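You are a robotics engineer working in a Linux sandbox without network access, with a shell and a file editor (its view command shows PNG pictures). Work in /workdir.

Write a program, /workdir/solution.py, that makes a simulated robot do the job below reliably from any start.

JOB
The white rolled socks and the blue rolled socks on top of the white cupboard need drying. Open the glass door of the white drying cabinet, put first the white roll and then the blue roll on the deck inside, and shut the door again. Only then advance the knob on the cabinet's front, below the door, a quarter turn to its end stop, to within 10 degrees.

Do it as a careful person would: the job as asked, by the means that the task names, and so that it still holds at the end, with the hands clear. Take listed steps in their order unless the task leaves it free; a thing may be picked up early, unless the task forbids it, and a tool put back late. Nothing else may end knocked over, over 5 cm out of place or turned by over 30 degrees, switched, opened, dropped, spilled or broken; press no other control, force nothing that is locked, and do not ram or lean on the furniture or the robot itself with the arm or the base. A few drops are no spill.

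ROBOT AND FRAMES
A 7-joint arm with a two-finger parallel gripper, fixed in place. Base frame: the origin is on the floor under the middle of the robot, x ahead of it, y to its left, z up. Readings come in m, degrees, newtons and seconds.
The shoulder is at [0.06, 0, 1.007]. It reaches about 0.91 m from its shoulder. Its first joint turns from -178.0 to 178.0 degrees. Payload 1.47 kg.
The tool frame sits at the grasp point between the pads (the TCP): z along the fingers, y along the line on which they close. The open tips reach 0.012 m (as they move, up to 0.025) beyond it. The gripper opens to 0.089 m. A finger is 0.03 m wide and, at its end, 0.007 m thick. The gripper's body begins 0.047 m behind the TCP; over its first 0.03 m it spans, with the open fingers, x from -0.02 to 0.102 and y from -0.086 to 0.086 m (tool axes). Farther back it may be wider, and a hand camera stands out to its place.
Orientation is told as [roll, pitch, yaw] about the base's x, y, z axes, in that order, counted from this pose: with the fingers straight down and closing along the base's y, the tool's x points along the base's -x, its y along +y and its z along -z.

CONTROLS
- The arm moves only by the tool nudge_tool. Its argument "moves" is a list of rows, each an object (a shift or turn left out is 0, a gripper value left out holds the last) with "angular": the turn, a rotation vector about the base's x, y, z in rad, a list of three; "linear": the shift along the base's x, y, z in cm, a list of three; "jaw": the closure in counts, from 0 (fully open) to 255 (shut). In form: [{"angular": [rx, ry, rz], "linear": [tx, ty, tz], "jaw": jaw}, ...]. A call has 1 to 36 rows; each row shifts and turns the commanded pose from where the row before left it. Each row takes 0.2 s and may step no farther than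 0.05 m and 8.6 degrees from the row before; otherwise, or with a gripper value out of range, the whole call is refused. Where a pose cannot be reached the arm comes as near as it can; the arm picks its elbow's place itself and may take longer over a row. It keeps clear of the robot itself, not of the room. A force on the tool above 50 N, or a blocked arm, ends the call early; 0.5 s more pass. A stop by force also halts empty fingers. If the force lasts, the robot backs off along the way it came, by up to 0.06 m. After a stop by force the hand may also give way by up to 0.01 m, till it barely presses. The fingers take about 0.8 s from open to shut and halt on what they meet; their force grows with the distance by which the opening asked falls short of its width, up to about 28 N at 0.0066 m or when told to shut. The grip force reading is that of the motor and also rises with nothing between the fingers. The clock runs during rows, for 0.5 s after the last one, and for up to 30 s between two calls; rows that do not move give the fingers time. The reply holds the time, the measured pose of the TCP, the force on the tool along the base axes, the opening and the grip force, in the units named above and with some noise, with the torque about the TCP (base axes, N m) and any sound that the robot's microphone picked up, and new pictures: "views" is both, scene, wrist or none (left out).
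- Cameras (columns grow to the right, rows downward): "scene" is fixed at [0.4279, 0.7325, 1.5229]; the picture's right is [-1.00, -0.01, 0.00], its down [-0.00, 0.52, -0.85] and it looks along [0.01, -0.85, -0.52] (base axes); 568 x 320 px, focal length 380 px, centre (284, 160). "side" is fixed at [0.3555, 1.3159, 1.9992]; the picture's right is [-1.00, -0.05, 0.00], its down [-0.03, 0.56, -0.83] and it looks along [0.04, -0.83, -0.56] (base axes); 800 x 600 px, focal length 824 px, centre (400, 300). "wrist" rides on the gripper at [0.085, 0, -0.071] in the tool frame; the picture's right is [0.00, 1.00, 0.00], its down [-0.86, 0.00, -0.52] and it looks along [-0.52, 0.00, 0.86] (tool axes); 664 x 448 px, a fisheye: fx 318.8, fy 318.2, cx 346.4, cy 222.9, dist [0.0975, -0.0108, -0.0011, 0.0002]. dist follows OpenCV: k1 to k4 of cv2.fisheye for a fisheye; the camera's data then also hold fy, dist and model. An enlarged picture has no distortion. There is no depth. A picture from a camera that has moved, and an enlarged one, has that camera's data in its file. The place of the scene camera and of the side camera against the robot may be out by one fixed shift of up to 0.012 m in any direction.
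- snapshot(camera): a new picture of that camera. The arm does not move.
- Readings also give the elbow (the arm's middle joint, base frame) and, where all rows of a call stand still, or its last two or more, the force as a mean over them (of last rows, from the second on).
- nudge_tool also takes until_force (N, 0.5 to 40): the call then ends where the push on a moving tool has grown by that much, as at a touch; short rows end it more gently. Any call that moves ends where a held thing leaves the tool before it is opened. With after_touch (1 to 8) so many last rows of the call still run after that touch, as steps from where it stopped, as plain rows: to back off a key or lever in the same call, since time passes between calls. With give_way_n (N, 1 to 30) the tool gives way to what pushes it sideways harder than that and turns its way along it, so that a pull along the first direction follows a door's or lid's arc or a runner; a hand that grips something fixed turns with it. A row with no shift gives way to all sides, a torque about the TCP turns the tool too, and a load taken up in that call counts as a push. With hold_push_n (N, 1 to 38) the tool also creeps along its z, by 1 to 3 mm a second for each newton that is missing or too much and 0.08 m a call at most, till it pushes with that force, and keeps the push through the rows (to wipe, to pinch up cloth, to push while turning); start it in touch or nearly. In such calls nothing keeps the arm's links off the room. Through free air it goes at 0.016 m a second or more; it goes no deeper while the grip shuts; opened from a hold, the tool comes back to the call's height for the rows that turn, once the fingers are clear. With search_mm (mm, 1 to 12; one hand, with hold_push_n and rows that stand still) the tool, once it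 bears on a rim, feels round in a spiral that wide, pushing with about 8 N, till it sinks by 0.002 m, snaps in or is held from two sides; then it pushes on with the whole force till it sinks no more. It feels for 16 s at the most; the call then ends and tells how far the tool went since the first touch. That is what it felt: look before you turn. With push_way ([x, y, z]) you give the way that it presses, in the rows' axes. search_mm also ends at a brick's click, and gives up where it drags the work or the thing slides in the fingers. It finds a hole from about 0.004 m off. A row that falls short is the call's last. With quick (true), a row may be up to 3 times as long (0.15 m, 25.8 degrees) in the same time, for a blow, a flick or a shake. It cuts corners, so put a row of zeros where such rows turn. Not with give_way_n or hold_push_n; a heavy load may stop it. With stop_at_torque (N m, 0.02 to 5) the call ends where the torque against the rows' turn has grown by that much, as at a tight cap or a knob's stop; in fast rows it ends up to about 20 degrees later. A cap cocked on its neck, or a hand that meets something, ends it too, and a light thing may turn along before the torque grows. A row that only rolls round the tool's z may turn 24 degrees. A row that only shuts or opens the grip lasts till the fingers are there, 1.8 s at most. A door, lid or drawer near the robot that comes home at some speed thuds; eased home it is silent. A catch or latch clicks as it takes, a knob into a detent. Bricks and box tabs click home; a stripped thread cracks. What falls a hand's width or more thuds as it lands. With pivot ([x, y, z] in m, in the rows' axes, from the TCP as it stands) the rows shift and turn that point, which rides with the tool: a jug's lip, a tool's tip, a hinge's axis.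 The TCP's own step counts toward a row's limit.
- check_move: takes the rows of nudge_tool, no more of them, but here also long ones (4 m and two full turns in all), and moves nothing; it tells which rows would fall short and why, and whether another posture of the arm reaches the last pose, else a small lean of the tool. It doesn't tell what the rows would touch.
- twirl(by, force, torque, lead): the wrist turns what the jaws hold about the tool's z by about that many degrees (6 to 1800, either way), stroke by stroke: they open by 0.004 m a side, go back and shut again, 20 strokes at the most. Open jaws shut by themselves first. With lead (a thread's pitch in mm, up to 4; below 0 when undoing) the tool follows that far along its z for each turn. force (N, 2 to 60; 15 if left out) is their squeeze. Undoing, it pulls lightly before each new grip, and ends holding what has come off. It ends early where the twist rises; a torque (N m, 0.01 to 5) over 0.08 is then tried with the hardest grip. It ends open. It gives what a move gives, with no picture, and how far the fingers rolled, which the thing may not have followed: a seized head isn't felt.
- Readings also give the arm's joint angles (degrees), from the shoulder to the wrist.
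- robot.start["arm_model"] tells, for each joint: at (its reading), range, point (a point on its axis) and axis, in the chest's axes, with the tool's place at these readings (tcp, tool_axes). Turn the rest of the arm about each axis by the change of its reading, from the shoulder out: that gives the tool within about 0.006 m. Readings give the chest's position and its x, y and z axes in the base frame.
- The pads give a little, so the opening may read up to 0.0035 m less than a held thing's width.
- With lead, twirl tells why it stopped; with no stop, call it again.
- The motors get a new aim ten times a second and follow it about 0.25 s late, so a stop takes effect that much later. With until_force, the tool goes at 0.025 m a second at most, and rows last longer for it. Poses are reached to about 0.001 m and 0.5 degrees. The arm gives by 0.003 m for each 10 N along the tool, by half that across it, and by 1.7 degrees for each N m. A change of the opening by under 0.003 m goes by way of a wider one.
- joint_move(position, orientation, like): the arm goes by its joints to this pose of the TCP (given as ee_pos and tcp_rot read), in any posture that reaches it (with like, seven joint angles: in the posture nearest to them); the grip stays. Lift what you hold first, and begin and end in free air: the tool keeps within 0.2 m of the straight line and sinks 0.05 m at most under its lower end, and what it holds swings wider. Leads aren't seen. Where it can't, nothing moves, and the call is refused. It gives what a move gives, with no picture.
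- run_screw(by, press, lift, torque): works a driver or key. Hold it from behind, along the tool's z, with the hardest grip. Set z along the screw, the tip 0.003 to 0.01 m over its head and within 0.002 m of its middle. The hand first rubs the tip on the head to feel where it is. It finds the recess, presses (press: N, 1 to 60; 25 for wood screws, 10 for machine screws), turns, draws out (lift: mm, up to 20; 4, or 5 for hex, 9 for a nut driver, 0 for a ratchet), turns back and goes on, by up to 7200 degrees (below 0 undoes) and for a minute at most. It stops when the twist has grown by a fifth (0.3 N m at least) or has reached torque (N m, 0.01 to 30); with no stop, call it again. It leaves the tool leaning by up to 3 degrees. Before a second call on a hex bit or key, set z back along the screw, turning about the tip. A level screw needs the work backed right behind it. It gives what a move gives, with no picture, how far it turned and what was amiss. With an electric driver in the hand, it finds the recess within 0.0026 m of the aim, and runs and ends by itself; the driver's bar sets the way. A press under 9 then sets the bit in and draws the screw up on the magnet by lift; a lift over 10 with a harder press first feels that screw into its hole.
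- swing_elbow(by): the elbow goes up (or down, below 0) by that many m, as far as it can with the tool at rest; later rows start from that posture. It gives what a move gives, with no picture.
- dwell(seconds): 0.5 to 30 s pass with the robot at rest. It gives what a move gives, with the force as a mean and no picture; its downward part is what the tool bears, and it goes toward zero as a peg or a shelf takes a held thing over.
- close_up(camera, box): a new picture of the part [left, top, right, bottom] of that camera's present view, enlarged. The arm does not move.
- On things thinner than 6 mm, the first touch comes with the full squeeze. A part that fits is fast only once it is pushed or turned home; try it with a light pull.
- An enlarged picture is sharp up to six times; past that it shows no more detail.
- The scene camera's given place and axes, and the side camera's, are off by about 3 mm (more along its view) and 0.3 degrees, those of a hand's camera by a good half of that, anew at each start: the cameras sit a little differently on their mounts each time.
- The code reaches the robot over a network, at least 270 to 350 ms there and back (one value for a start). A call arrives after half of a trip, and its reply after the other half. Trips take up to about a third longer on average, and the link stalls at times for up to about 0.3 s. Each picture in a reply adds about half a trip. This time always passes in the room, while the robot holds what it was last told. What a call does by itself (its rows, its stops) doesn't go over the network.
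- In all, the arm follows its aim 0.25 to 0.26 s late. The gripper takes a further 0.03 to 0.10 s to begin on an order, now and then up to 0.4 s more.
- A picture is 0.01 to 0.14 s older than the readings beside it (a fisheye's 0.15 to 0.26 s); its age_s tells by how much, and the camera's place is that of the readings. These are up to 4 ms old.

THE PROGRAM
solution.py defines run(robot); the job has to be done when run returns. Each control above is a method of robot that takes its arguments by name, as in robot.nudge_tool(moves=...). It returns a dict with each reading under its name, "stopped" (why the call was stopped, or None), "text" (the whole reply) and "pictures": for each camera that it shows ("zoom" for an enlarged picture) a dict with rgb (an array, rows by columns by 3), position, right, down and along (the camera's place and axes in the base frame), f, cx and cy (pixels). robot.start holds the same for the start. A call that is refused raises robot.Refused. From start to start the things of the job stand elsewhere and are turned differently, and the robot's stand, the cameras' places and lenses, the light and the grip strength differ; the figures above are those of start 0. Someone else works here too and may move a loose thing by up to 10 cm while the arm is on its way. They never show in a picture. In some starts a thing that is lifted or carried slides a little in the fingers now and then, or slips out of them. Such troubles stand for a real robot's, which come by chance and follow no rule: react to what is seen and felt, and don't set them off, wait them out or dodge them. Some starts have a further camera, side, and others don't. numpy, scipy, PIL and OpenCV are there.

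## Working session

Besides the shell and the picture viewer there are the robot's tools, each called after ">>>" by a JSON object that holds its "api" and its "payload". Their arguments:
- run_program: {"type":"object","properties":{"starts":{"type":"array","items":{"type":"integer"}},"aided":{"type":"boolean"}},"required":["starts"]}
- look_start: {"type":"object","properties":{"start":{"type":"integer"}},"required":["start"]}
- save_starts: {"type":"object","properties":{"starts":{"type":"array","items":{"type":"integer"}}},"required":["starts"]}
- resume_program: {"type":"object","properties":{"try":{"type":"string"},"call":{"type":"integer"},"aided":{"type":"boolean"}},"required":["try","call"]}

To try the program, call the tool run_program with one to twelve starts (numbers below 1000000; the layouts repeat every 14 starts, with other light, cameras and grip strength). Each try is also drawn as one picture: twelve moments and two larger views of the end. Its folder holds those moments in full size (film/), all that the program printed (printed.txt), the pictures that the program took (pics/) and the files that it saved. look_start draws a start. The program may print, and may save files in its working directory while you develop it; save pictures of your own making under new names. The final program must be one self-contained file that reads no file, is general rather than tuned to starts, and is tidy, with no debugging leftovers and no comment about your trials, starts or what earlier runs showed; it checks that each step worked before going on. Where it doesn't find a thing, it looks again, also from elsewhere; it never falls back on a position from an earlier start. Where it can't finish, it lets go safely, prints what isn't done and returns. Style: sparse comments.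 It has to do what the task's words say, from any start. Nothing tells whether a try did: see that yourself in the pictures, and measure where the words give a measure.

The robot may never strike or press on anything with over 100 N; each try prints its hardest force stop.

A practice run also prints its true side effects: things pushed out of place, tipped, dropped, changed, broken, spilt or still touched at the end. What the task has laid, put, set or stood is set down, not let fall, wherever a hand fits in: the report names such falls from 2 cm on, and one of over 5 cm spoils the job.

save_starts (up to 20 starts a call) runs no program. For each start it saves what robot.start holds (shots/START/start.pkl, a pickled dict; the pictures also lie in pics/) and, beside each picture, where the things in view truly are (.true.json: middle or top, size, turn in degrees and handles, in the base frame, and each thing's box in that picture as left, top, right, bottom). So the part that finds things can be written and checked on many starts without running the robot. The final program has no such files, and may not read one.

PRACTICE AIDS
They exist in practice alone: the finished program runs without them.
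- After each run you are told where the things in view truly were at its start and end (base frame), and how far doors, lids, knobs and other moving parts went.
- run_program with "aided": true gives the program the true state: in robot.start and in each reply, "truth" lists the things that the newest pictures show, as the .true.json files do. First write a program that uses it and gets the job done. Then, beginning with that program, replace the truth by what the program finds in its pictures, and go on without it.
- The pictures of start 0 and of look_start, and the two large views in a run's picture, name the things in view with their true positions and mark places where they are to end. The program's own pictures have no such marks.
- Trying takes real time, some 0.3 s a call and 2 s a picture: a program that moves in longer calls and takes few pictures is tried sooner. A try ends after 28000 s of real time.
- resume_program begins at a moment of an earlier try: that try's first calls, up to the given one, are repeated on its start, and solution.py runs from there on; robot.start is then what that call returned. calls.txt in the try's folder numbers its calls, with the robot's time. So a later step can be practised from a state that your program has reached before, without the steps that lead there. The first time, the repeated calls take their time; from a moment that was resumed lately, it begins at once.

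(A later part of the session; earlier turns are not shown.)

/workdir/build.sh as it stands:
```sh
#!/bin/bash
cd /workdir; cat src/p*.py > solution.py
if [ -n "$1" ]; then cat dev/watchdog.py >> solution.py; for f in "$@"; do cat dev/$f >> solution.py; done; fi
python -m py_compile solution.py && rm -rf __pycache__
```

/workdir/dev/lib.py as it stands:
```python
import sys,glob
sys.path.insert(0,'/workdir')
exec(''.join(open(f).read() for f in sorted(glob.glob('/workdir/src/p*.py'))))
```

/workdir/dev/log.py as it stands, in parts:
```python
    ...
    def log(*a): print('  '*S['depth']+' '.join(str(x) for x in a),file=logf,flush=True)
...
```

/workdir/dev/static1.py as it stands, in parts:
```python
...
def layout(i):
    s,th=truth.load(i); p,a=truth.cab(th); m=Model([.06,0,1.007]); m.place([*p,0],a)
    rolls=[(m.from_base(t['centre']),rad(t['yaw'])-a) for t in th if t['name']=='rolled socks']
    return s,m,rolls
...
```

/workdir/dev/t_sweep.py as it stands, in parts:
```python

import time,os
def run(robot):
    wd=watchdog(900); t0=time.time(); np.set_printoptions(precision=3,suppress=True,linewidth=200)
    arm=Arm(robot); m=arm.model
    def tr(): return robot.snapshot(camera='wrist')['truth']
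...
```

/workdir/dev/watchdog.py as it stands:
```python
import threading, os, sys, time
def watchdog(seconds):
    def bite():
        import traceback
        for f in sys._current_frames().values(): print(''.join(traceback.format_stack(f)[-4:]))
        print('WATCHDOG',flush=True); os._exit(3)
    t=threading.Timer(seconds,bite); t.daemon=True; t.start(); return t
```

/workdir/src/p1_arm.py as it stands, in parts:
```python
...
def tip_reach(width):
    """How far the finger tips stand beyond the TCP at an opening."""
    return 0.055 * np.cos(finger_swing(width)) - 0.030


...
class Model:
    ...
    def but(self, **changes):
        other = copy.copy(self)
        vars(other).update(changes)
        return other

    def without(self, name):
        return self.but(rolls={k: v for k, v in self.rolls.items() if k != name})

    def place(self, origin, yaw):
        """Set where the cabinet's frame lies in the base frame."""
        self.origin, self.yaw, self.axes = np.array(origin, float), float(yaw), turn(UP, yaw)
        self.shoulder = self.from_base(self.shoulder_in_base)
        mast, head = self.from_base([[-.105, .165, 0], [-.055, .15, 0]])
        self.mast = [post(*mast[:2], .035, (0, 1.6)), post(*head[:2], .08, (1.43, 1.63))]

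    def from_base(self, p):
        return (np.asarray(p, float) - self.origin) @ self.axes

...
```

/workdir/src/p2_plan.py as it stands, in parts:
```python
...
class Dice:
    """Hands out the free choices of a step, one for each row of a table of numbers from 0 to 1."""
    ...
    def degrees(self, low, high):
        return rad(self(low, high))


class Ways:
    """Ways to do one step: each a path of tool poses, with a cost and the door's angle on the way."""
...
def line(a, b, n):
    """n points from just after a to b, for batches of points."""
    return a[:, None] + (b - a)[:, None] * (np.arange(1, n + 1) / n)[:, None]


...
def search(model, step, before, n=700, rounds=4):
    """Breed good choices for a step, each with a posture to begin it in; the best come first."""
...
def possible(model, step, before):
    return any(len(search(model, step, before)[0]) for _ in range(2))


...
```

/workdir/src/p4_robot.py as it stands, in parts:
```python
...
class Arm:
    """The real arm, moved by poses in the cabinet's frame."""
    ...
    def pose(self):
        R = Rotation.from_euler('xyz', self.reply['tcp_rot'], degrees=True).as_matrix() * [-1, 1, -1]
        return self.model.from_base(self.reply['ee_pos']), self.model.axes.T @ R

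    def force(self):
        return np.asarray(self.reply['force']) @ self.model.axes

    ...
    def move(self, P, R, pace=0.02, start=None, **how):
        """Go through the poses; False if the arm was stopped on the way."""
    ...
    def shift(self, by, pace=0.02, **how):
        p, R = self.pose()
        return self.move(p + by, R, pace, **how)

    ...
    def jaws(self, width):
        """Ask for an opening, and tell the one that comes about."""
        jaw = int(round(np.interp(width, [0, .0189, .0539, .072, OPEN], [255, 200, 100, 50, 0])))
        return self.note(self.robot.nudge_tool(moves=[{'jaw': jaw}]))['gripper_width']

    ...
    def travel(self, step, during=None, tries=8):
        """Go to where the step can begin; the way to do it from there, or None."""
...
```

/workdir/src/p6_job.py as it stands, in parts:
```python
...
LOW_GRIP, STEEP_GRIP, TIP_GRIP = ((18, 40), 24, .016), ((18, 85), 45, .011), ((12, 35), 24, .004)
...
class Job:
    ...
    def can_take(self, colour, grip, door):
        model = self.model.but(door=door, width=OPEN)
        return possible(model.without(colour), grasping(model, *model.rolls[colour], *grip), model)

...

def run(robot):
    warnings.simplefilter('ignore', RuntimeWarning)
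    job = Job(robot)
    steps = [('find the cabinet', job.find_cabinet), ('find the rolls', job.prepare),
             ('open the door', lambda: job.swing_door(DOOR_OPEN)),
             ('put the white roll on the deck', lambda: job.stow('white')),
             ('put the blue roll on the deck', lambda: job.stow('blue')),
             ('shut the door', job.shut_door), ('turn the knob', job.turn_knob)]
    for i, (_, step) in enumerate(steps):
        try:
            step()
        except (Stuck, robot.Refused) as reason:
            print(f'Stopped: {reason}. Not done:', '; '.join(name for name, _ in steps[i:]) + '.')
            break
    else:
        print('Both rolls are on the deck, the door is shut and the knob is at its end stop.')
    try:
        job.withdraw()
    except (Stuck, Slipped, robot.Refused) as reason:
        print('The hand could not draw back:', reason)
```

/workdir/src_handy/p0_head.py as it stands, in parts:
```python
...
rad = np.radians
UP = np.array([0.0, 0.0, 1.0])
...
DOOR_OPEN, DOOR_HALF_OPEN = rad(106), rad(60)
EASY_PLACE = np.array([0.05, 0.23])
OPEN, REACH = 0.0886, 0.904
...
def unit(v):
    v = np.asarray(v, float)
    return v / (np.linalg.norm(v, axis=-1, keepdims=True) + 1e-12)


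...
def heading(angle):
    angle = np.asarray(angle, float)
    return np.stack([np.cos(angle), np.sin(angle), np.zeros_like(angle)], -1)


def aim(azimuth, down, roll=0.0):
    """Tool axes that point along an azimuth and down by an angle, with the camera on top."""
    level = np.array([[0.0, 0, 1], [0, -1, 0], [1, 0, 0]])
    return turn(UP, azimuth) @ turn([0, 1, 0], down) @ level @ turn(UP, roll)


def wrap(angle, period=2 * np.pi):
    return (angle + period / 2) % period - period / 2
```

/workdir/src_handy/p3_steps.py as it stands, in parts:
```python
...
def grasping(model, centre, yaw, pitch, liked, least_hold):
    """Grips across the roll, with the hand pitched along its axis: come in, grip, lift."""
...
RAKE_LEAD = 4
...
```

```bash
cd /workdir; for d in runs/015_start* runs/016_start* runs/017_start*; do echo == $d; cat $d/printed.txt | head -20 | cut -c1-200; done 2>/dev/null | head -150
```

```text
== runs/015_start20
variant 1 0.03 0 1 /workdir/runs/015_start20
{'s': array([-0.018]), 'b': array([0.028])} z [ 0.812 -0.427 -0.397] down False [-0.     0.     0.012] [ 0.283 -0.283  0.   ]
    [ 0.071 -0.636 -0.7  ] [0.172 0.095 0.83 ] 43 (0, [0.085, 0.07, 0.059], [0.8, 0.86])
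    [-0.283 -0.283  0.4  ] [0.157 0.105 0.83 ] 38 (2, [0.085, 0.07, 0.059], [0.799, 0.861])
    [ 0.141 -0.283  1.2  ] [0.154 0.103 0.829] 34 (0, [0.085, 0.07, 0.059], [0.799, 0.859])
 -> [0.154 0.103 0.83 ] 34 0.881
{'s': array([-0.014]), 'b': array([0.03])} z [ 0.823 -0.341 -0.454] down False [0.001 0.001 0.011] [0.    0.141 0.7  ]
    [-0.424 -0.141  0.7  ] [0.144 0.108 0.829] 31 (0, [0.085, 0.07, 0.059], [0.8, 0.859])
    [ 0.212 -0.778  1.2  ] [0.131 0.115 0.829] 27 (0, [0.085, 0.07, 0.059], [0.799, 0.859])
    [ 0.495 -0.354  1.4  ] [0.122 0.117 0.829] 19 (0, [0.085, 0.07, 0.059], [0.799, 0.859])
 -> [0.122 0.117 0.83 ] 19 0.848
{'s': array([-0.015]), 'b': array([0.03])} z [ 0.839 -0.256 -0.48 ] down False [ 0.001 -0.     0.01 ] [-0.141  0.566 -1.1  ]
    [ 0.354 -0.212  0.   ] [0.114 0.122 0.83 ] 10 (0, [0.085, 0.07, 0.059], [0.8, 0.859])
    [-0.071 -0.778  1.   ] [0.113 0.122 0.83 ] 10 (0, [0.085, 0.07, 0.059], [0.8, 0.859])
    [-0.354  0.212  0.2  ] [0.113 0.122 0.83 ] 10 (0, [0.085, 0.07, 0.059], [0.8, 0.859])
 -> [0.113 0.122 0.83 ] 10 0.839
142
== runs/015_start34
variant 2 0.03 90 0 /workdir/runs/015_start34
{'s': array([-0.016]), 'b': array([0.013])} z [ 0.726 -0.515 -0.455] down False [-0.    -0.     0.019] [0.354 0.071 0.4  ]
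    [ 0.071 -0.354 -0.4  ] [0.189 0.087 0.83 ] 50 (0, [0.085, 0.07, 0.059], [0.8, 0.859])
    [ 0.141  0.566 -1.2  ] [0.189 0.087 0.83 ] 50 (0, [0.085, 0.07, 0.059], [0.8, 0.859])
    [ 0.141 -0.283 -0.9  ] [0.189 0.087 0.83 ] 50 (0, [0.085, 0.07, 0.059], [0.8, 0.859])
 -> [0.189 0.087 0.83 ] 50 0.916
{'s': array([-0.014]), 'b': array([0.012])} z [ 0.739 -0.499 -0.454] down False [-0.    -0.     0.019] [-0.141 -0.424  0.5  ]
    [0.99  0.141 0.6  ] [0.189 0.087 0.83 ] 50 (0, [0.085, 0.07, 0.059], [0.8, 0.859])
    [ 0.495  1.061 -1.1  ] [0.189 0.087 0.83 ] 50 (0, [0.085, 0.07, 0.059], [0.8, 0.859])
    [ 0.071  0.636 -0.9  ] [0.189 0.087 0.83 ] 50 (0, [0.085, 0.07, 0.059], [0.8, 0.859])
 -> [0.189 0.087 0.83 ] 50 0.916
{'s': array([-0.014]), 'b': array([0.011])} z [ 0.739 -0.485 -0.467] down False [ 0.001 -0.001  0.018] [-1.061 -0.354  0.1  ]
    [ 0.566 -0.424  1.3  ] [0.189 0.087 0.83 ] 50 (0, [0.085, 0.07, 0.059], [0.8, 0.859])
    [-0.141 -0.424 -0.3  ] [0.189 0.087 0.83 ] 50 (0, [0.085, 0.07, 0.059], [0.8, 0.859])
    [ 0.424 -0.141  0.2  ] [0.189 0.087 0.83 ] 50 (0, [0.085, 0.07, 0.059], [0.8, 0.859])
 -> [0.189 0.087 0.83 ] 50 0.916
135
== runs/015_start48
variant 3 0.03 -90 0 /workdir/runs/015_start48
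{'s': array([-0.022]), 'b': array([0.03])} z [ 0.851 -0.354 -0.389] down False [ 0.    -0.001  0.016] [0.071 0.212 0.7  ]
    [ 0.283 -0.283  1.8  ] [0.182 0.094 0.829] 48 (13, [0.085, 0.07, 0.059], [0.792, 0.866])
    [0.636 0.212 2.7  ] [0.173 0.1   0.83 ] 48 (33, [0.085, 0.07, 0.059], [0.785, 0.875])
    [ 0.141 -0.849  4.7  ] [0.165 0.107 0.83 ] 48 (54, [0.085, 0.07, 0.059], [0.784, 0.877])
 -> [0.186 0.088 0.83 ] 48 0.913
{'s': array([-0.026]), 'b': array([0.03])} z [ 0.795 -0.416 -0.442] down False [-0.     0.     0.015] [ 0.212 -0.071  0.6  ]
    [ 0.636 -0.212  2.7  ] [0.176 0.098 0.829] 46 (11, [0.085, 0.07, 0.059], [0.793, 0.866])
    [ 0.99 -0.99  2.8 ] [0.168 0.105 0.829] 46 (30, [0.085, 0.07, 0.059], [0.784, 0.874])
    [0.495 1.202 2.8  ] [0.161 0.112 0.83 ] 46 (52, [0.085, 0.07, 0.059], [0.783, 0.877])
 -> [0.18  0.095 0.83 ] 46 0.906
{'s': array([-0.021]), 'b': array([0.03])} z [ 0.739 -0.389 -0.55 ] down False [0.    0.    0.014] [-0.495  0.212  0.1  ]
    [ 0.212 -0.495  2.3  ] [0.169 0.105 0.829] 43 (3, [0.085, 0.07, 0.059], [0.798, 0.861])
    [ 0.566 -0.141  1.9  ] [0.162 0.112 0.828] 43 (21, [0.085, 0.07, 0.059], [0.788, 0.869])
    [0.071 0.212 2.7  ] [0.154 0.122 0.828] 43 (45, [0.085, 0.07, 0.059], [0.783, 0.874])
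 -> [0.153 0.122 0.833] 43 0.876
141
== runs/015_start6
variant 0 0.03 0 0 /workdir/runs/015_start6
{'s': array([-0.023]), 'b': array([0.03])} z [ 0.826 -0.478 -0.299] down False [ 0.    -0.001  0.011] [-0.354  0.354 -0.3  ]
    [-0.354 -1.485  3.6  ] [0.18  0.093 0.828] 49 (19, [0.085, 0.07, 0.059], [0.789, 0.868])
    [ 0.636 -1.202  5.7  ] [0.173 0.1   0.827] 49 (38, [0.085, 0.07, 0.059], [0.782, 0.872])
    [ 0.283 -0.99   4.4  ] [0.165 0.106 0.828] 49 (61, [0.085, 0.07, 0.059], [0.783, 0.873])
 -> [0.189 0.086 0.83 ] 49 0.916
{'s': array([-0.015]), 'b': array([0.026])} z [ 0.836 -0.319 -0.447] down False [-0.    -0.001  0.012] [ 0.495 -0.495  1.1  ]
    [ 0.354 -1.202 -0.5  ] [0.174 0.102 0.83 ] 48 (0, [0.085, 0.07, 0.059], [0.8, 0.859])
    [-0.    -0.141  1.9  ] [0.166 0.108 0.828] 48 (17, [0.085, 0.07, 0.059], [0.79, 0.867])
    [ 0.283 -1.273  3.6  ] [0.16  0.115 0.827] 48 (35, [0.085, 0.07, 0.059], [0.783, 0.872])
 -> [0.172 0.104 0.83 ] 48 0.898
{'s': array([-0.013]), 'b': array([0.03])} z [ 0.854 -0.33  -0.402] down False [0.001 0.    0.01 ] [-0.919  0.071 -0.2  ]
    [ 0.495 -0.778  0.7  ] [0.158 0.116 0.829] 47 (0, [0.085, 0.07, 0.059], [0.799, 0.859])
    [-0.    -0.283 -0.2  ] [0.143 0.132 0.829] 43 (0, [0.085, 0.07, 0.059], [0.8, 0.859])
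    [0.283 0.707 0.4  ] [0.128 0.146 0.83 ] 42 (0, [0.085, 0.07, 0.059], [0.8, 0.859])
 -> [0.128 0.146 0.83 ] 42 0.851
177
== runs/015_start62
variant 4 0.018 0 0 /workdir/runs/015_start62
{'s': array([-0.016]), 'b': array([0.016])} z [ 0.792 -0.446 -0.416] down False [-0.002 -0.001  0.016] [ 0.071 -0.495  0.5  ]
    [ 0.849 -0.141  0.6  ] [0.189 0.087 0.83 ] 50 (0, [0.085, 0.07, 0.059], [0.8, 0.859])
    [0.354 0.636 0.8  ] [0.189 0.087 0.83 ] 50 (0, [0.085, 0.07, 0.059], [0.8, 0.859])
    [0.071 0.354 0.5  ] [0.189 0.087 0.83 ] 50 (0, [0.085, 0.07, 0.059], [0.8, 0.859])
 -> [0.189 0.087 0.83 ] 50 0.916
{'s': array([-0.015]), 'b': array([0.017])} z [ 0.798 -0.426 -0.426] down False [0.    0.    0.016] [-0.141 -0.283  0.9  ]
    [0.141 0.424 0.4  ] [0.181 0.093 0.829] 50 (19, [0.085, 0.07, 0.059], [0.79, 0.869])
    [ 0.283 -0.141 -0.7  ] [0.183 0.091 0.831] 50 (13, [0.085, 0.07, 0.059], [0.794, 0.867])
    [-0.283 -0.99  -0.9  ] [0.189 0.087 0.83 ] 50 (0, [0.085, 0.07, 0.059], [0.8, 0.859])
 -> [0.189 0.087 0.83 ] 50 0.916
{'s': array([-0.014]), 'b': array([0.018])} z [ 0.818 -0.406 -0.408] down False [ 0.    -0.001  0.015] [ 0.071 -0.354 -0.2  ]
    [ 0.071 -0.354  1.3  ] [0.182 0.093 0.829] 50 (17, [0.085, 0.07, 0.059], [0.79, 0.867])
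    [-0.495 -1.202  2.6  ] [0.175 0.098 0.831] 50 (32, [0.085, 0.07, 0.059], [0.787, 0.874])
    [ 0.141 -0.283  0.5  ] [0.189 0.087 0.83 ] 50 (1, [0.085, 0.07, 0.059], [0.799, 0.86])
 -> [0.188 0.088 0.83 ] 50 0.916
158
== runs/015_start76
variant 5 0.03 0 2 /workdir/runs/015_start76
{'s': array([-0.019]), 'b': array([0.03])} z [ 0.843 -0.378 -0.384] down False [-0.001  0.001  0.011] [-0.212  0.495  1.2  ]
    [-0.636  0.636 -0.1  ] [0.173 0.096 0.83 ] 47 (0, [0.085, 0.07, 0.059], [0.8, 0.859])
    [-0.566 -0.424 -0.2  ] [0.159 0.104 0.83 ] 43 (0, [0.085, 0.07, 0.059], [0.8, 0.859])
    [ 0.071 -0.212 -0.1  ] [0.144 0.116 0.829] 38 (0, [0.085, 0.07, 0.059], [0.8, 0.859])
 -> [0.145 0.115 0.83 ] 38 0.87
{'s': array([-0.015]), 'b': array([0.03])} z [ 0.835 -0.243 -0.494] down False [0.001 0.001 0.011] [0.354 0.071 0.   ]
    [0.707 0.707 0.9  ] [0.135 0.127 0.829] 35 (0, [0.085, 0.07, 0.059], [0.8, 0.859])
    [-0.849 -0.283  0.2  ] [0.12  0.143 0.83 ] 30 (0, [0.085, 0.07, 0.059], [0.8, 0.859])
    [ 0.283 -0.141 -0.1  ] [0.114 0.149 0.829] 19 (0, [0.085, 0.07, 0.059], [0.799, 0.859])
 -> [0.115 0.148 0.83 ] 19 0.838
{'s': array([-0.014]), 'b': array([0.03])} z [ 0.662 -0.231 -0.713] down False [-0.    -0.     0.012] [0.495 0.212 0.4  ]
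    [ 0.212 -0.071 -0.1  ] [0.104 0.163 0.83 ] 10 (0, [0.085, 0.07, 0.059], [0.8, 0.86])
    [ 0.283 -1.556  2.3  ] [0.1   0.166 0.829] 6 (2, [0.085, 0.07, 0.059], [0.798, 0.86])
    [0.849 0.141 0.7  ] [0.096 0.164 0.83 ] 1 (0, [0.085, 0.07, 0.059], [0.8, 0.859])
 -> [0.096 0.164 0.83 ] 1 0.819
141
== runs/016_start16
sweep -0.012 25 40
Traceback (most recent call last):
  File "solution.py", line 1366, in run
    arm.jaws(0); R=aim(az,rad(26)); p=c-.057*axis+behind*across-.002*UP-tip_reach(0)*R[:,2]; goto(p,R)
                                                                                             ~~~~^^^^^
  File "solution.py", line 1362, in goto
    w=arm.travel(step,m.without(0)); assert w is not None
                                            ^^^^^^^^^^^^^
AssertionError
== runs/016_start2
sweep -0.012 10 50
Traceback (most recent call last):
  File "solution.py", line 1366, in run
    arm.jaws(0); R=aim(az,rad(26)); p=c-.057*axis+behind*across-.002*UP-tip_reach(0)*R[:,2]; goto(p,R)
                                                                                             ~~~~^^^^^
  File "solution.py", line 1362, in goto
    w=arm.travel(step,m.without(0)); assert w is not None
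                                            ^^^^^^^^^^^^^
AssertionError
== runs/016_start30
sweep -0.004 20 50
Traceback (most recent call last):
  File "solution.py", line 1366, in run
    arm.jaws(0); R=aim(az,rad(26)); p=c-.057*axis+behind*across-.002*UP-tip_reach(0)*R[:,2]; goto(p,R)
                                                                                             ~~~~^^^^^
  File "solution.py", line 1362, in goto
    w=arm.travel(step,m.without(0)); assert w is not None
                                            ^^^^^^^^^^^^^
AssertionError
```

```bash
cd /workdir/dev; cat > wall0.py <<'EOF'
from static1 import *
def dragging(model,centre,yaw,length=.10):
    outward = unit((centre - model.shoulder) * [1, 1, 0])
    across = heading(yaw + np.pi / 2) * np.copysign(1, heading(yaw + np.pi / 2) @ (centre - [*EASY_PLACE,0]))
    gone = np.linspace(0, 1, 5)
    def step(dice):
        along, behind = dice(-.03,.03), dice(.008,.042)
        R = aim(np.arctan2(outward[1], outward[0]) + dice.degrees(-45, 45), dice.degrees(15, 70), dice.degrees(-40,40))
        tips = centre + along[:, None] * heading(yaw) + np.outer(behind, across) + 0.025*UP
        p = tips - tip_reach(0) * R[..., 2]
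        stroke = p[:, None] - length*across*gone[:,None]
        P = np.concatenate([line(p + 0.11 * UP - 0.06 * outward - .02*across, p + 0.04 * UP, RAKE_LEAD), p[:, None], stroke, stroke[:, -1:] + 0.06 * UP], 1)
        good=(np.linalg.norm(p - model.shoulder, axis=1) < REACH)
        return Ways(P,R,np.where(good,.2*abs(along)-1.0*behind,np.inf),along=along,behind=behind)
    return step
if __name__=='__main__':
  for i in (6,1,2,3,4,5,7,12,0):
    s,m,rolls=layout(i); m.rolls={}; out=f'L{i} {m.shoulder[:2]}'
    for x in (.08,.144):
      for door in (106,60):
        md=m.but(door=rad(door),width=0); st=dragging(md,np.array([x,.034,.8295]),0.)
        t,Q,sc=search(md,st,md)
        g=possible(md.but(width=OPEN),grasping(md.but(width=OPEN),np.array([x,.034,.8295]),0.,*STEEP_GRIP),md)
        if len(t):
            w=st(Dice(t[:1])); out+=f"\n    x {x} door {door} grasp {g} along {w.facts['along'][0]:.3f} behind {w.facts['behind'][0]:.3f} z {w.R[0,0,:,2]} y {w.R[0,0,:,1]}"
        else: out+=f'\n    x {x} door {door} grasp {g} ---'
    print(out,flush=True)
EOF
OMP_NUM_THREADS=1 timeout 500 python wall0.py
```

```text
L6 [-0.702  0.207]
    x 0.08 door 106 grasp False along 0.000 behind 0.015 z [ 0.471 -0.738 -0.483] y [-0.479 -0.674  0.563]
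    x 0.08 door 60 grasp False along -0.001 behind 0.018 z [ 0.472 -0.74  -0.48 ] y [-0.635 -0.663  0.397]
    x 0.144 door 106 grasp False along -0.001 behind 0.020 z [ 0.604 -0.727 -0.328] y [-0.708 -0.678  0.197]
    x 0.144 door 60 grasp False along 0.002 behind 0.016 z [ 0.607 -0.686 -0.402] y [-0.609 -0.726  0.319]
L1 [-0.752  0.158]
    x 0.08 door 106 grasp False along 0.001 behind 0.022 z [ 0.51  -0.688 -0.517] y [-0.463 -0.726  0.509]
    x 0.08 door 60 grasp False along 0.000 behind 0.015 z [ 0.663 -0.637 -0.394] y [-0.571 -0.77   0.285]
    x 0.144 door 106 grasp False along -0.021 behind 0.019 z [ 0.65  -0.611 -0.452] y [-0.514 -0.792  0.33 ]
    x 0.144 door 60 grasp False along -0.014 behind 0.012 z [ 0.698 -0.586 -0.412] y [-0.43  -0.803  0.413]
L2 [-0.552  0.157]
    x 0.08 door 106 grasp False along -0.000 behind 0.020 z [ 0.459 -0.68  -0.572] y [-0.43  -0.733  0.527]
    x 0.08 door 60 grasp False along 0.000 behind 0.017 z [ 0.613 -0.672 -0.416] y [-0.549 -0.741  0.387]
    x 0.144 door 106 grasp False along -0.000 behind 0.015 z [ 0.519 -0.742 -0.425] y [-0.477 -0.664  0.576]
    x 0.144 door 60 grasp False along -0.003 behind 0.015 z [ 0.522 -0.746 -0.414] y [-0.554 -0.665  0.501]
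L3 [-0.584  0.2  ]
    x 0.08 door 106 grasp False along 0.002 behind 0.016 z [ 0.534 -0.745 -0.4  ] y [-0.578 -0.667  0.47 ]
    x 0.08 door 60 grasp False along 0.001 behind 0.016 z [ 0.453 -0.709 -0.54 ] y [-0.458 -0.705  0.541]
    x 0.144 door 106 grasp False along -0.001 behind 0.018 z [ 0.465 -0.74  -0.485] y [-0.515 -0.672  0.532]
    x 0.144 door 60 grasp False along 0.001 behind 0.015 z [ 0.444 -0.615 -0.652] y [-0.376 -0.788  0.488]
L4 [-0.494  0.34 ]
    x 0.08 door 106 grasp False along -0.001 behind 0.022 z [ 0.371 -0.85  -0.374] y [-0.606 -0.526  0.596]
    x 0.08 door 60 grasp False along 0.002 behind 0.017 z [ 0.441 -0.796 -0.414] y [-0.589 -0.605  0.536]
    x 0.144 door 106 grasp False along -0.002 behind 0.016 z [ 0.437 -0.733 -0.521] y [-0.492 -0.68   0.544]
    x 0.144 door 60 grasp False along -0.009 behind 0.017 z [ 0.302 -0.86  -0.411] y [-0.635 -0.503  0.586]
L5 [-0.534  0.2  ]
    x 0.08 door 106 grasp False along 0.001 behind 0.018 z [ 0.457 -0.796 -0.396] y [-0.617 -0.605  0.503]
    x 0.08 door 60 grasp False along 0.003 behind 0.016 z [ 0.458 -0.797 -0.393] y [-0.6   -0.603  0.525]
    x 0.144 door 106 grasp False along 0.002 behind 0.014 z [ 0.467 -0.769 -0.437] y [-0.596 -0.638  0.487]
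    x 0.144 door 60 grasp False along 0.000 behind 0.016 z [ 0.474 -0.753 -0.456] y [-0.575 -0.657  0.488]
L7 [-0.444  0.29 ]
    x 0.08 door 106 grasp False along -0.004 behind 0.016 z [ 0.435 -0.791 -0.43 ] y [-0.554 -0.612  0.565]
    x 0.08 door 60 grasp False along -0.001 behind 0.017 z [ 0.303 -0.825 -0.477] y [-0.613 -0.552  0.565]
    x 0.144 door 106 grasp False along -0.000 behind 0.016 z [ 0.352 -0.829 -0.434] y [-0.609 -0.555  0.566]
    x 0.144 door 60 grasp False along -0.002 behind 0.017 z [ 0.399 -0.832 -0.385] y [-0.614 -0.554  0.562]
L12 [-0.351  0.357]
    x 0.08 door 106 grasp False along 0.002 behind 0.019 z [ 0.133 -0.924 -0.357] y [-0.801 -0.312  0.51 ]
    x 0.08 door 60 grasp False along -0.001 behind 0.017 z [ 0.153 -0.918 -0.366] y [-0.717 -0.358  0.598]
    x 0.144 door 106 grasp False along -0.001 behind 0.018 z [ 0.42  -0.806 -0.417] y [-0.556 -0.592  0.584]
    x 0.144 door 60 grasp False along -0.001 behind 0.020 z [ 0.219 -0.917 -0.332] y [-0.695 -0.386  0.606]
L0 [-0.534  0.2  ]
    x 0.08 door 106 grasp False along -0.001 behind 0.016 z [ 0.44  -0.702 -0.56 ] y [-0.458 -0.712  0.533]
    x 0.08 door 60 grasp False along -0.002 behind 0.019 z [ 0.434 -0.756 -0.49 ] y [-0.507 -0.655  0.56 ]
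    x 0.144 door 106 grasp False along 0.003 behind 0.017 z [ 0.488 -0.771 -0.409] y [-0.564 -0.636  0.526]
    x 0.144 door 60 grasp False along 0.001 behind 0.017 z [ 0.441 -0.71  -0.549] y [-0.464 -0.704  0.537]
```

```bash
cd /workdir/dev; python - <<'EOF'
s=open('wall0.py').read()
body=s[s.index('def dragging'):s.index("if __name__")]
open('t_wall.py','w').write('\n\nimport time,os\n'+body+'''
def run(robot):
    wd=watchdog(900); t0=time.time(); np.set_printoptions(precision=3,suppress=True,linewidth=200)
    V=eval(open('/workdir/dev/variant.txt').read())
    start=robot.start; start.setdefault('arm_model',{'point':[[.06,0,0]]})
    arm=Arm(robot); m=arm.model
    def tr(): return robot.snapshot(camera='wrist')['truth']
    th=robot.start['truth']; d=[t for t in th if t['name']=='shoe dryer door'][0]
    m.place([*d['pivot'][:2],0],rad(45)); m.door=rad(106.4)
    def rolls(th): return sorted([(m.from_base(t['centre']),wrap(rad(t['yaw'])-m.yaw,np.pi),t['tilt']) for t in th if t['name']=='rolled socks'],key=lambda r:r[0][1])
    m.rolls={k:r[:2] for k,r in enumerate(rolls(th))}
    def say(tag):
        r=rolls(tr())[0]; p,R=arm.pose(); print(tag,'F',arm.force(),'tips',p+tip_reach(0)*R[:,2],'roll',r[0],round(np.degrees(r[1])),'tilt',r[2],flush=True); return r
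    arm.jaws(0); c,y=m.rolls[0]
    w=arm.travel(dragging(m,c,y),m.without(0)); P,R=w.P[0],w.R[0,0]; print(V,w.facts,R[:,2],R[:,1])
    arm.move(P[:RAKE_LEAD],R,until_force=4); arm.move(P[RAKE_LEAD]-.02*UP,R,.003,until_force=V['touch']); say('down')
    way=heading(rad(V['way'])); p=arm.pose()[0]
    for k in range(V['n']):
        if V.get('hold'): arm.shift(.02*way,.005,hold_push_n=V['hold'],push_way=[0,0,-1])
        else: p=p+.02*way; arm.move(p,R,.005,until_force=15)
        say(k)
    arm.shift(.06*UP); say('end'); wd.cancel()
''')
EOF
echo "dict(touch=4,way=100,n=5)" > variant.txt; cd ..; ./build.sh t_wall.py; grep -n '^ *6[6-9]\b' runs/018_start104/calls.txt | cut -c1-200
```

```text
66:66 190.6 s nudge_tool
67:67 192.6 s nudge_tool
68:68 192.8 s snapshot
69:69 193.9 s close_up
```

>>> {"api": "resume_program", "payload": {"try": "018_start104", "call": 68, "aided": true}}

```text
start 104: the program ran to its end; ended at 232 s after 19 calls; force stops 0; side effects: none; picture: runs/019_start104/film.png
truly, at the start (base frame, m): shoe dryer door middle [0.836, 0.225, 0.985], turned to 0.0 degrees (shut 0.0, open 110.0); rolled socks middle [0.776, 0.544, 0.83], turned 95.0 degrees; shoe dryer top [0.953, 0.359, 0.864], turned -45.0 degrees; rolled socks middle [0.501, 0.551, 0.83], turned -41.0 degrees; shoe dryer knob middle [0.869, 0.172, 0.829], turned to 0.0 degrees (shut 0.0, open 90.0)
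truly, at the end (base frame, m): shoe dryer door middle [0.546, 0.256, 0.985], turned to 106.4 degrees (shut 0.0, open 110.0); rolled socks middle [0.774, 0.476, 0.83], turned 39.0 degrees; shoe dryer top [0.953, 0.359, 0.864], turned -45.0 degrees; rolled socks middle [0.501, 0.551, 0.83], turned -41.0 degrees; shoe dryer knob middle [0.869, 0.172, 0.829], turned to 0.0 degrees (shut 0.0, open 90.0); shoe drying cabinet cord middle [0.873, 0.687, 0.825]; shoe drying cabinet middle [0.956, 0.362, 0.951], turned -45.0 degrees; shoe drying cabinet plug middle [0.883, 0.769, 0.95], turned -45.0 degrees; rinsing bowl middle [0.622, 0.834, 0.853], turned -45.0 degrees; shoe dryer fan middle [1.073, 0.479, 1.032], turned to -0.0 degrees (shut 0.0, open 360.0); nail brush middle [0.424, 0.806, 0.817], turned -51.0 degrees; top right shoe care cupboard drawer middle [0.924, 0.302, 0.63], slid to 0.0 (shut 0.0, open 0.348)
truly, parts that move: shoe dryer door turns from 0 (shut) to 110 (open) degrees: 0 at the start, 0 to 106.4 on the way, 106.4 at the end; shoe dryer knob turns from 0 (shut) to 90 (open) degrees: 0 at the start, 0 to 0 on the way, 0 at the end; top right shoe care cupboard drawer slides from 0 (shut) to 348 (open) mm: 0 at the start, 0 to 0 on the way, 0 at the end; shoe care cupboard door turns from 0 (shut) to 108 (open) degrees: 0 at the start, 0 to 0 on the way, 0 at the end; shoe dryer fan turns from 0 (shut) to 360 (open) degrees: -0 at the start, -0 to -0 on the way, -0 at the end
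{'touch': 4, 'way': 100, 'n': 5} {'along': array([-0.01]), 'behind': array([0.023])} [ 0.503 -0.615 -0.607] [-0.487 -0.782  0.389]
down F [-0.424 -1.414 -0.8  ] tips [0.133 0.011 0.87 ] roll [0.144 0.035 0.83 ] 0 tilt 157
0 F [-0.071  0.354  2.2  ] tips [0.13  0.032 0.871] roll [0.143 0.048 0.829] -9 tilt 156
1 F [ 0.778 -1.485  2.8  ] tips [0.126 0.051 0.872] roll [0.142 0.057 0.829] -13 tilt 145
2 F [ 0.99  -0.566  3.3  ] tips [0.123 0.071 0.87 ] roll [0.141 0.066 0.831] -13 tilt 127
3 F [-0.071  0.495  1.1  ] tips [0.119 0.089 0.869] roll [0.139 0.076 0.837] -11 tilt 110
4 F [-0.141  0.707 -0.6  ] tips [0.117 0.11  0.87 ] roll [0.14 0.04 0.83] -6 tilt 180
end F [ 0.849 -0.    -0.1  ] tips [0.117 0.11  0.929] roll [0.14 0.04 0.83] -6 tilt 180
```

```bash
cd /workdir/dev; echo "dict(touch=2,way=140,n=5,hold=4)" > variant.txt; sed -i 's/\.2\*abs(along)-1.0\*behind/.5*abs(along+.02)-1.0*behind/' t_wall.py; cd ..; ./build.sh t_wall.py
```

```text
(no output)
```

>>> {"api": "resume_program", "payload": {"try": "018_start104", "call": 68, "aided": true}}

```text
start 104: the program ran to its end; ended at 228 s after 18 calls; force stops 0; side effects: none; picture: runs/020_start104/film.png
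truly, at the start (base frame, m): shoe dryer door middle [0.836, 0.225, 0.985], turned to 0.0 degrees (shut 0.0, open 110.0); rolled socks middle [0.776, 0.544, 0.83], turned 95.0 degrees; shoe dryer top [0.953, 0.359, 0.864], turned -45.0 degrees; rolled socks middle [0.501, 0.551, 0.83], turned -41.0 degrees; shoe dryer knob middle [0.869, 0.172, 0.829], turned to 0.0 degrees (shut 0.0, open 90.0)
truly, at the end (base frame, m): shoe dryer door middle [0.546, 0.256, 0.985], turned to 106.4 degrees (shut 0.0, open 110.0); rolled socks middle [0.774, 0.482, 0.832], turned 22.0 degrees; shoe dryer top [0.953, 0.359, 0.864], turned -45.0 degrees; rolled socks middle [0.501, 0.551, 0.83], turned -41.0 degrees; shoe dryer knob middle [0.869, 0.172, 0.829], turned to 0.0 degrees (shut 0.0, open 90.0); shoe drying cabinet middle [0.956, 0.362, 0.951], turned -45.0 degrees; shoe drying cabinet cord middle [0.873, 0.687, 0.825]; shoe drying cabinet plug middle [0.883, 0.769, 0.95], turned -45.0 degrees; brown polish lid middle [0.385, 0.697, 0.819], turned -45.0 degrees; rinsing bowl middle [0.622, 0.834, 0.853], turned -45.0 degrees; top right shoe care cupboard drawer middle [0.924, 0.302, 0.63], slid to 0.0 (shut 0.0, open 0.348); shoe dryer fan middle [1.073, 0.479, 1.032], turned to -0.0 degrees (shut 0.0, open 360.0); nail brush middle [0.424, 0.806, 0.817], turned -51.0 degrees
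truly, parts that move: shoe dryer door turns from 0 (shut) to 110 (open) degrees: 0 at the start, 0 to 106.4 on the way, 106.4 at the end; shoe dryer knob turns from 0 (shut) to 90 (open) degrees: 0 at the start, 0 to 0 on the way, 0 at the end; shoe dryer fan turns from 0 (shut) to 360 (open) degrees: -0 at the start, -0 to -0 on the way, -0 at the end; top right shoe care cupboard drawer slides from 0 (shut) to 348 (open) mm: 0 at the start, 0 to 0 on the way, 0 at the end; shoe care cupboard door turns from 0 (shut) to 108 (open) degrees: 0 at the start, 0 to 0 on the way, 0 at the end
{'touch': 2, 'way': 140, 'n': 5, 'hold': 4} {'along': array([-0.02]), 'behind': array([0.026])} [ 0.444 -0.673 -0.591] [-0.439 -0.739  0.512]
down F [ 0.071  0.778 -0.2  ] tips [0.125 0.008 0.869] roll [0.144 0.035 0.83 ] 0 tilt 157
0 F [-0.919 -0.778  1.8  ] tips [0.11  0.021 0.864] roll [0.139 0.042 0.832] -13 tilt 159
1 F [-0.99  -1.131  1.4  ] tips [0.094 0.033 0.859] roll [0.13  0.047 0.839] -17 tilt 145
2 F [-0.212 -0.212 -0.6  ] tips [0.079 0.047 0.854] roll [0.144 0.044 0.832] -23 tilt 147
3 F [ 1.061 -0.212  0.2  ] tips [0.063 0.06  0.844] roll [0.144 0.044 0.832] -23 tilt 147
4 F [0.495 0.071 0.3  ] tips [0.049 0.074 0.833] roll [0.144 0.044 0.832] -23 tilt 147
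end F [ 0.071  0.071 -0.5  ] tips [0.048 0.074 0.894] roll [0.144 0.044 0.832] -23 tilt 147
```

```bash
cd /workdir/dev; echo "dict(touch=2,way=105,n=4,hold=4,along=-.03)" > variant.txt; python - <<'EOF'
s=open('t_wall.py').read()
s=s.replace(".5*abs(along+.02)","2*abs(along-V['along'])").replace("dice(-.03,.03)","dice(-.045,.03)").replace("def run(robot):\n","V=eval(open('/workdir/dev/variant.txt').read())\ndef run(robot):\n").replace("    V=eval(open('/workdir/dev/variant.txt').read())\n","")
s=s.replace("say('end'); wd.cancel()","r=say('end'); m.rolls[0]=r[:2]; j=Job(robot); j.model=m; print([j.can_take(0,g,DOOR_OPEN) for g in (LOW_GRIP,STEEP_GRIP,TIP_GRIP)]); wd.cancel()")
open('t_wall.py','w').write(s)
EOF
cd ..; ./build.sh t_wall.py
```

```text
(no output)
```

>>> {"api": "resume_program", "payload": {"try": "018_start104", "call": 68, "aided": true}}

```text
start 104: the program ran to its end; ended at 230 s after 17 calls; force stops 0; side effects: none; picture: runs/021_start104/film.png
truly, at the start (base frame, m): shoe dryer door middle [0.836, 0.225, 0.985], turned to 0.0 degrees (shut 0.0, open 110.0); rolled socks middle [0.776, 0.544, 0.83], turned 95.0 degrees; shoe dryer top [0.953, 0.359, 0.864], turned -45.0 degrees; rolled socks middle [0.501, 0.551, 0.83], turned -41.0 degrees; shoe dryer knob middle [0.869, 0.172, 0.829], turned to 0.0 degrees (shut 0.0, open 90.0)
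truly, at the end (base frame, m): shoe dryer door middle [0.546, 0.256, 0.985], turned to 106.4 degrees (shut 0.0, open 110.0); rolled socks middle [0.78, 0.476, 0.83], turned 43.0 degrees; shoe dryer top [0.953, 0.359, 0.864], turned -45.0 degrees; rolled socks middle [0.501, 0.551, 0.83], turned -41.0 degrees; shoe dryer knob middle [0.869, 0.172, 0.829], turned to 0.0 degrees (shut 0.0, open 90.0); shoe drying cabinet cord middle [0.873, 0.687, 0.825]; shoe drying cabinet middle [0.956, 0.362, 0.951], turned -45.0 degrees; shoe drying cabinet plug middle [0.883, 0.769, 0.95], turned -45.0 degrees; rinsing bowl middle [0.622, 0.834, 0.853], turned -45.0 degrees; shoe dryer fan middle [1.073, 0.479, 1.032], turned to -0.0 degrees (shut 0.0, open 360.0); top right shoe care cupboard drawer middle [0.924, 0.302, 0.63], slid to 0.0 (shut 0.0, open 0.348); nail brush middle [0.424, 0.806, 0.817], turned -51.0 degrees
truly, parts that move: shoe dryer door turns from 0 (shut) to 110 (open) degrees: 0 at the start, 0 to 106.4 on the way, 106.4 at the end; shoe dryer knob turns from 0 (shut) to 90 (open) degrees: 0 at the start, 0 to 0 on the way, 0 at the end; shoe dryer fan turns from 0 (shut) to 360 (open) degrees: -0 at the start, -0 to -0 on the way, -0 at the end; top right shoe care cupboard drawer slides from 0 (shut) to 348 (open) mm: 0 at the start, 0 to 0 on the way, 0 at the end; shoe care cupboard door turns from 0 (shut) to 108 (open) degrees: 0 at the start, 0 to 0 on the way, 0 at the end
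{'touch': 2, 'way': 105, 'n': 4, 'hold': 4, 'along': -0.03} {'along': array([-0.029]), 'behind': array([0.017])} [ 0.443 -0.663 -0.603] [-0.526 -0.737  0.425]
down F [ 0.636 -0.212 -1.1  ] tips [0.114 0.017 0.87 ] roll [0.144 0.034 0.83 ] 0 tilt 157
0 F [-0.283 -0.283  0.3  ] tips [0.109 0.037 0.865] roll [0.144 0.036 0.83 ] -2 tilt 157
1 F [-0.141  0.    -0.2  ] tips [0.104 0.056 0.855] roll [0.144 0.035 0.83 ] -2 tilt 157
2 F [-0.283  0.849 -0.7  ] tips [0.098 0.075 0.844] roll [0.144 0.035 0.83 ] -2 tilt 157
3 F [ 0.495 -0.212  0.2  ] tips [0.093 0.096 0.833] roll [0.144 0.035 0.83 ] -2 tilt 157
end F [ 1.202 -0.071  0.4  ] tips [0.092 0.095 0.893] roll [0.144 0.035 0.83 ] -2 tilt 157
[False, False, False]
```

```bash
cd /workdir/dev; echo "dict(touch=2,way=100,n=6,hold=6,along=-.008)" > variant.txt; sed -i "s/arm.shift(.02\*way,.005,hold/arm.shift(.02*way,.003,hold/" t_wall.py; cd ..; ./build.sh t_wall.py
```

```text
(no output)
```

>>> {"api": "resume_program", "payload": {"try": "018_start104", "call": 68, "aided": true}}

```text
start 104: the program ran to its end; ended at 237 s after 21 calls; force stops 0; side effects: none; picture: runs/022_start104/film.png
truly, at the start (base frame, m): shoe dryer door middle [0.836, 0.225, 0.985], turned to 0.0 degrees (shut 0.0, open 110.0); rolled socks middle [0.776, 0.544, 0.83], turned 95.0 degrees; shoe dryer top [0.953, 0.359, 0.864], turned -45.0 degrees; rolled socks middle [0.501, 0.551, 0.83], turned -41.0 degrees; shoe dryer knob middle [0.869, 0.172, 0.829], turned to 0.0 degrees (shut 0.0, open 90.0)
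truly, at the end (base frame, m): shoe dryer door middle [0.546, 0.256, 0.985], turned to 106.4 degrees (shut 0.0, open 110.0); rolled socks middle [0.734, 0.513, 0.833], turned 56.0 degrees; shoe dryer top [0.953, 0.359, 0.864], turned -45.0 degrees; rolled socks middle [0.501, 0.551, 0.83], turned -41.0 degrees; shoe dryer knob middle [0.869, 0.172, 0.829], turned to 0.0 degrees (shut 0.0, open 90.0); shoe drying cabinet cord middle [0.873, 0.687, 0.825]; rinsing bowl middle [0.622, 0.834, 0.853], turned -45.0 degrees; shoe drying cabinet plug middle [0.883, 0.769, 0.95], turned -45.0 degrees; shoe drying cabinet middle [0.956, 0.362, 0.951], turned -45.0 degrees; nail brush middle [0.424, 0.806, 0.817], turned -51.0 degrees; shoe dryer fan middle [1.073, 0.479, 1.032], turned to -0.0 degrees (shut 0.0, open 360.0); neutral polish lid middle [0.325, 0.768, 0.819], turned -45.0 degrees; top right shoe care cupboard drawer middle [0.924, 0.302, 0.63], slid to 0.0 (shut 0.0, open 0.348)
truly, parts that move: shoe dryer door turns from 0 (shut) to 110 (open) degrees: 0 at the start, 0 to 106.4 on the way, 106.4 at the end; shoe dryer knob turns from 0 (shut) to 90 (open) degrees: 0 at the start, 0 to 0 on the way, 0 at the end; shoe dryer fan turns from 0 (shut) to 360 (open) degrees: -0 at the start, -0 to -0 on the way, -0 at the end; top right shoe care cupboard drawer slides from 0 (shut) to 348 (open) mm: 0 at the start, 0 to 0 on the way, 0 at the end; top left shoe care cupboard drawer slides from 0 (shut) to 348 (open) mm: 0 at the start, 0 to 0 on the way, 0 at the end; shoe care cupboard door turns from 0 (shut) to 108 (open) degrees: 0 at the start, 0 to 0 on the way, 0 at the end
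{'touch': 2, 'way': 100, 'n': 6, 'hold': 6, 'along': -0.008} {'along': array([-0.008]), 'behind': array([0.019])} [ 0.466 -0.706 -0.533] [-0.545 -0.704  0.456]
down F [ 0.636 -0.212 -1.1  ] tips [0.136 0.016 0.874] roll [0.143 0.037 0.83 ] 0 tilt 157
0 F [0.99  0.141 3.8  ] tips [0.133 0.036 0.87 ] roll [0.141 0.048 0.828] 0 tilt 144
1 F [ 1.838 -0.424  3.5  ] tips [0.13  0.056 0.867] roll [0.141 0.057 0.828] 0 tilt 125
2 F [ 2.404 -0.     5.2  ] tips [0.127 0.075 0.865] roll [0.139 0.067 0.831] 1 tilt 104
3 F [0.636 1.485 5.   ] tips [0.123 0.095 0.863] roll [0.137 0.079 0.834] 2 tilt 84
4 F [-0.283  0.99   1.3  ] tips [0.119 0.113 0.855] roll [0.139 0.087 0.834] 5 tilt 69
5 F [-0.141  1.131  0.4  ] tips [0.115 0.132 0.835] roll [0.138 0.094 0.833] 11 tilt 48
end F [-1.344  0.354 -1.   ] tips [0.115 0.132 0.895] roll [0.138 0.094 0.833] 11 tilt 48
[True, True, True]
```

```bash
cd /workdir/dev; cat mc2.py; python - <<'EOF'
import glob,re,numpy as np
for f in sorted(glob.glob('/workdir/runs/0[01][3878]_start*/log.txt')):
    seen=[]; out=[]; touched=False
    for l in open(f):
        if re.match(r' *(rake|-> jaws 0 = 0.0[3-6])',l): touched=True
        if 'truth' in l:
            for m in re.finditer(r'roll \[([^\]]*)\] (-?\d+)',l):
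                c=np.array(m.group(1).split(),float)
                if c[1]>0 and abs(c[2]-.83)<.006 and not any(np.linalg.norm(c-s)<.02 for s in seen): seen.append(c); out.append(f"{c[:2]} {m.group(2)}{'*' if touched else ''}")
    if len(out)>2: print(f.split('/')[-2],int(f.split('/')[-2].split('start')[1])%14,*out)
EOF
```

```text
from static1 import *
import sys,multiprocessing as mp
def one(a):
    d,th=a; s,m,_=layout(6); v=.17
    c=np.array([m.shoulder[0]+np.sqrt(d*d-.177**2-(v-m.shoulder[1])**2),v,.83]); out=unit((c-m.shoulder)*[1,1,0]); y=np.arctan2(out[1],out[0])+rad(th)
    m.rolls={'a':(c,y)}
    def take(grip,door):
        k=m.but(door=door); return possible(k.without('a'),grasping(k,c,y,*grip),k)
    if take(LOW_GRIP,DOOR_OPEN): return 'low'
    if take(STEEP_GRIP,0.): return 'steep'
    k=m.but(width=0); st=raking(k,c,y); t,Q,sc=search(k.without('a'),st,k)
    if len(t): return 'hook' if t[0,1]<.5 else 'nudge'
    return 'tip' if take(TIP_GRIP,0.) else '-'
if __name__=='__main__':
    D=[.89,.905,.92,.93,.94,.95,.96]; T=[-70,-45,-20,0,15,30,45,60,75,88]
    with mp.Pool(2) as p: R=p.map(one,[(d,t) for d in D for t in T],1)
    print('     ',*[f'{t:6d}' for t in T])
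    for i,d in enumerate(D): print(f'{d:.3f}',*[f'{r:>6s}' for r in R[i*len(T):(i+1)*len(T)]])
008_start13 13 [0.103 0.311] 77 [0.214 0.165] 15 [0.216 0.216] 19*
008_start2 2 [0.025 0.154] -69 [0.156 0.238] 85 [0.026 0.133] -69 [0.158 0.216] 85
008_start4 4 [-0.003  0.102] 68 [0.151 0.08 ] -37 [0.223 0.243] -16*
008_start7 7 [0.161 0.224] -3 [0.104 0.326] 80 [0.063 0.339] 80*
013_start18 4 [0.005 0.108] 67 [0.159 0.081] -38 [0.066 0.116] 68
013_start25 11 [0.027 0.323] 3 [0.027 0.162] -26 [0.029 0.343] 3 [0.03  0.182] -26 [0.157 0.209] 6*
018_start104 6 [0.187 0.09 ] 50 [-0.003  0.289] -86 [0.162 0.105] 21* [0.143 0.034] 0*
018_start90 6 [0.187 0.093] 51 [-0.005  0.288] -85 [0.16  0.109] 25*
018_start93 9 [0.053 0.245] 53 [0.207 0.197] -3 [0.06 0.22] 53 [0.214 0.173] -3 [0.078 0.305] 2* [0.031 0.255] 0*
018_start96 12 [0.079 0.254] -33 [0.155 0.06 ] 6 [0.11  0.333] -38*
018_start97 13 [0.106 0.303] 77 [0.217 0.158] 16 [0.036 0.313] 62
```

```bash
cd /workdir; for d in runs/017_start*; do echo == $d; cat $d/printed.txt | head -12 | cut -c1-160; done 2>/dev/null; cd dev; OMP_NUM_THREADS=1 timeout 500 python mc2.py
```

```text
== runs/017_start13
sweep -0.012 10 50
down F 0.9 w 0.000 d 0.000 side 0.000 theta 70 tilt 0
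0 F 1.1 w 0.000 d 0.002 side 0.008 theta 59 tilt 0
1 F 1.0 w 0.000 d 0.003 side 0.010 theta 57 tilt 0
2 F 1.2 w 0.000 d 0.003 side 0.010 theta 57 tilt 0
3 F 0.7 w 0.000 d 0.003 side 0.010 theta 57 tilt 0
4 F 0.6 w 0.000 d 0.003 side 0.010 theta 57 tilt 0
5 F 0.4 w 0.000 d 0.003 side 0.010 theta 57 tilt 0
== runs/017_start27
sweep -0.012 25 40
down F 0.5 w 0.000 d 0.000 side 0.000 theta 70 tilt 0
0 F 0.8 w 0.000 d 0.001 side 0.006 theta 63 tilt 0
1 F 0.9 w 0.000 d 0.001 side 0.006 theta 62 tilt 0
2 F 1.0 w 0.000 d 0.001 side 0.006 theta 62 tilt 0
3 F 0.4 w 0.000 d 0.001 side 0.006 theta 62 tilt 0
4 F 0.8 w 0.000 d 0.001 side 0.006 theta 62 tilt 0
5 F 0.4 w 0.000 d 0.001 side 0.006 theta 62 tilt 0
== runs/017_start41
sweep -0.004 20 50
down F 0.3 w 0.000 d 0.000 side 0.000 theta 70 tilt 0
0 F 0.6 w 0.000 d 0.002 side 0.008 theta 62 tilt 0
1 F 0.8 w 0.000 d 0.002 side 0.009 theta 60 tilt 0
2 F 0.5 w 0.000 d 0.002 side 0.009 theta 60 tilt 0
3 F 1.1 w 0.000 d 0.002 side 0.009 theta 60 tilt 0
4 F 0.6 w 0.000 d 0.002 side 0.009 theta 60 tilt 0
5 F 0.9 w 0.000 d 0.002 side 0.009 theta 60 tilt 0
== runs/017_start55
sweep -0.012 0 30
down F 1.3 w 0.000 d 0.037 side -0.023 theta 74 tilt 0
0 F 0.6 w 0.000 d 0.037 side -0.023 theta 74 tilt 0
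1 F 1.8 w 0.000 d 0.037 side -0.023 theta 74 tilt 0
2 F 0.6 w 0.000 d 0.037 side -0.023 theta 74 tilt 0
3 F 0.6 w 0.000 d 0.037 side -0.023 theta 74 tilt 0
4 F 1.1 w 0.000 d 0.037 side -0.023 theta 74 tilt 0
5 F 1.1 w 0.000 d 0.037 side -0.023 theta 74 tilt 0
== runs/017_start69
pinch 0.01
down F 1.1 w 0.055 d 0.000 side 0.000 theta 70 tilt 0
shut F 0.4 w 0.000 d 0.018 side 0.005 theta 81 tilt 1
0 F 0.8 w 0.000 d 0.017 side 0.006 theta 81 tilt 0
1 F 0.3 w 0.000 d 0.017 side 0.006 theta 81 tilt 0
== runs/017_start83
pinch 0.016
down F 0.8 w 0.055 d 0.001 side 0.001 theta 70 tilt 0
shut F 0.4 w 0.000 d 0.030 side 0.007 theta 87 tilt 2
0 F 0.7 w 0.000 d 0.029 side 0.007 theta 87 tilt 0
1 F 1.1 w 0.000 d 0.029 side 0.007 theta 87 tilt 0
         -70    -45    -20      0     15     30     45     60     75     88
0.890    low    low    low    low    low    low    low  steep  steep   hook
0.905  steep    low    low    low    low    low    low  steep   hook  nudge
0.920  nudge    low    low    low    low    low    low  steep  nudge  nudge
0.930  nudge    low    low    low    low    low    low  nudge  nudge  nudge
0.940  nudge  nudge    low    low    low    low  nudge  nudge  nudge      -
0.950  nudge  nudge    tip  steep    tip  nudge  nudge  nudge  nudge      -
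0.960      -  nudge      -      -      -  nudge  nudge  nudge      -      -
```

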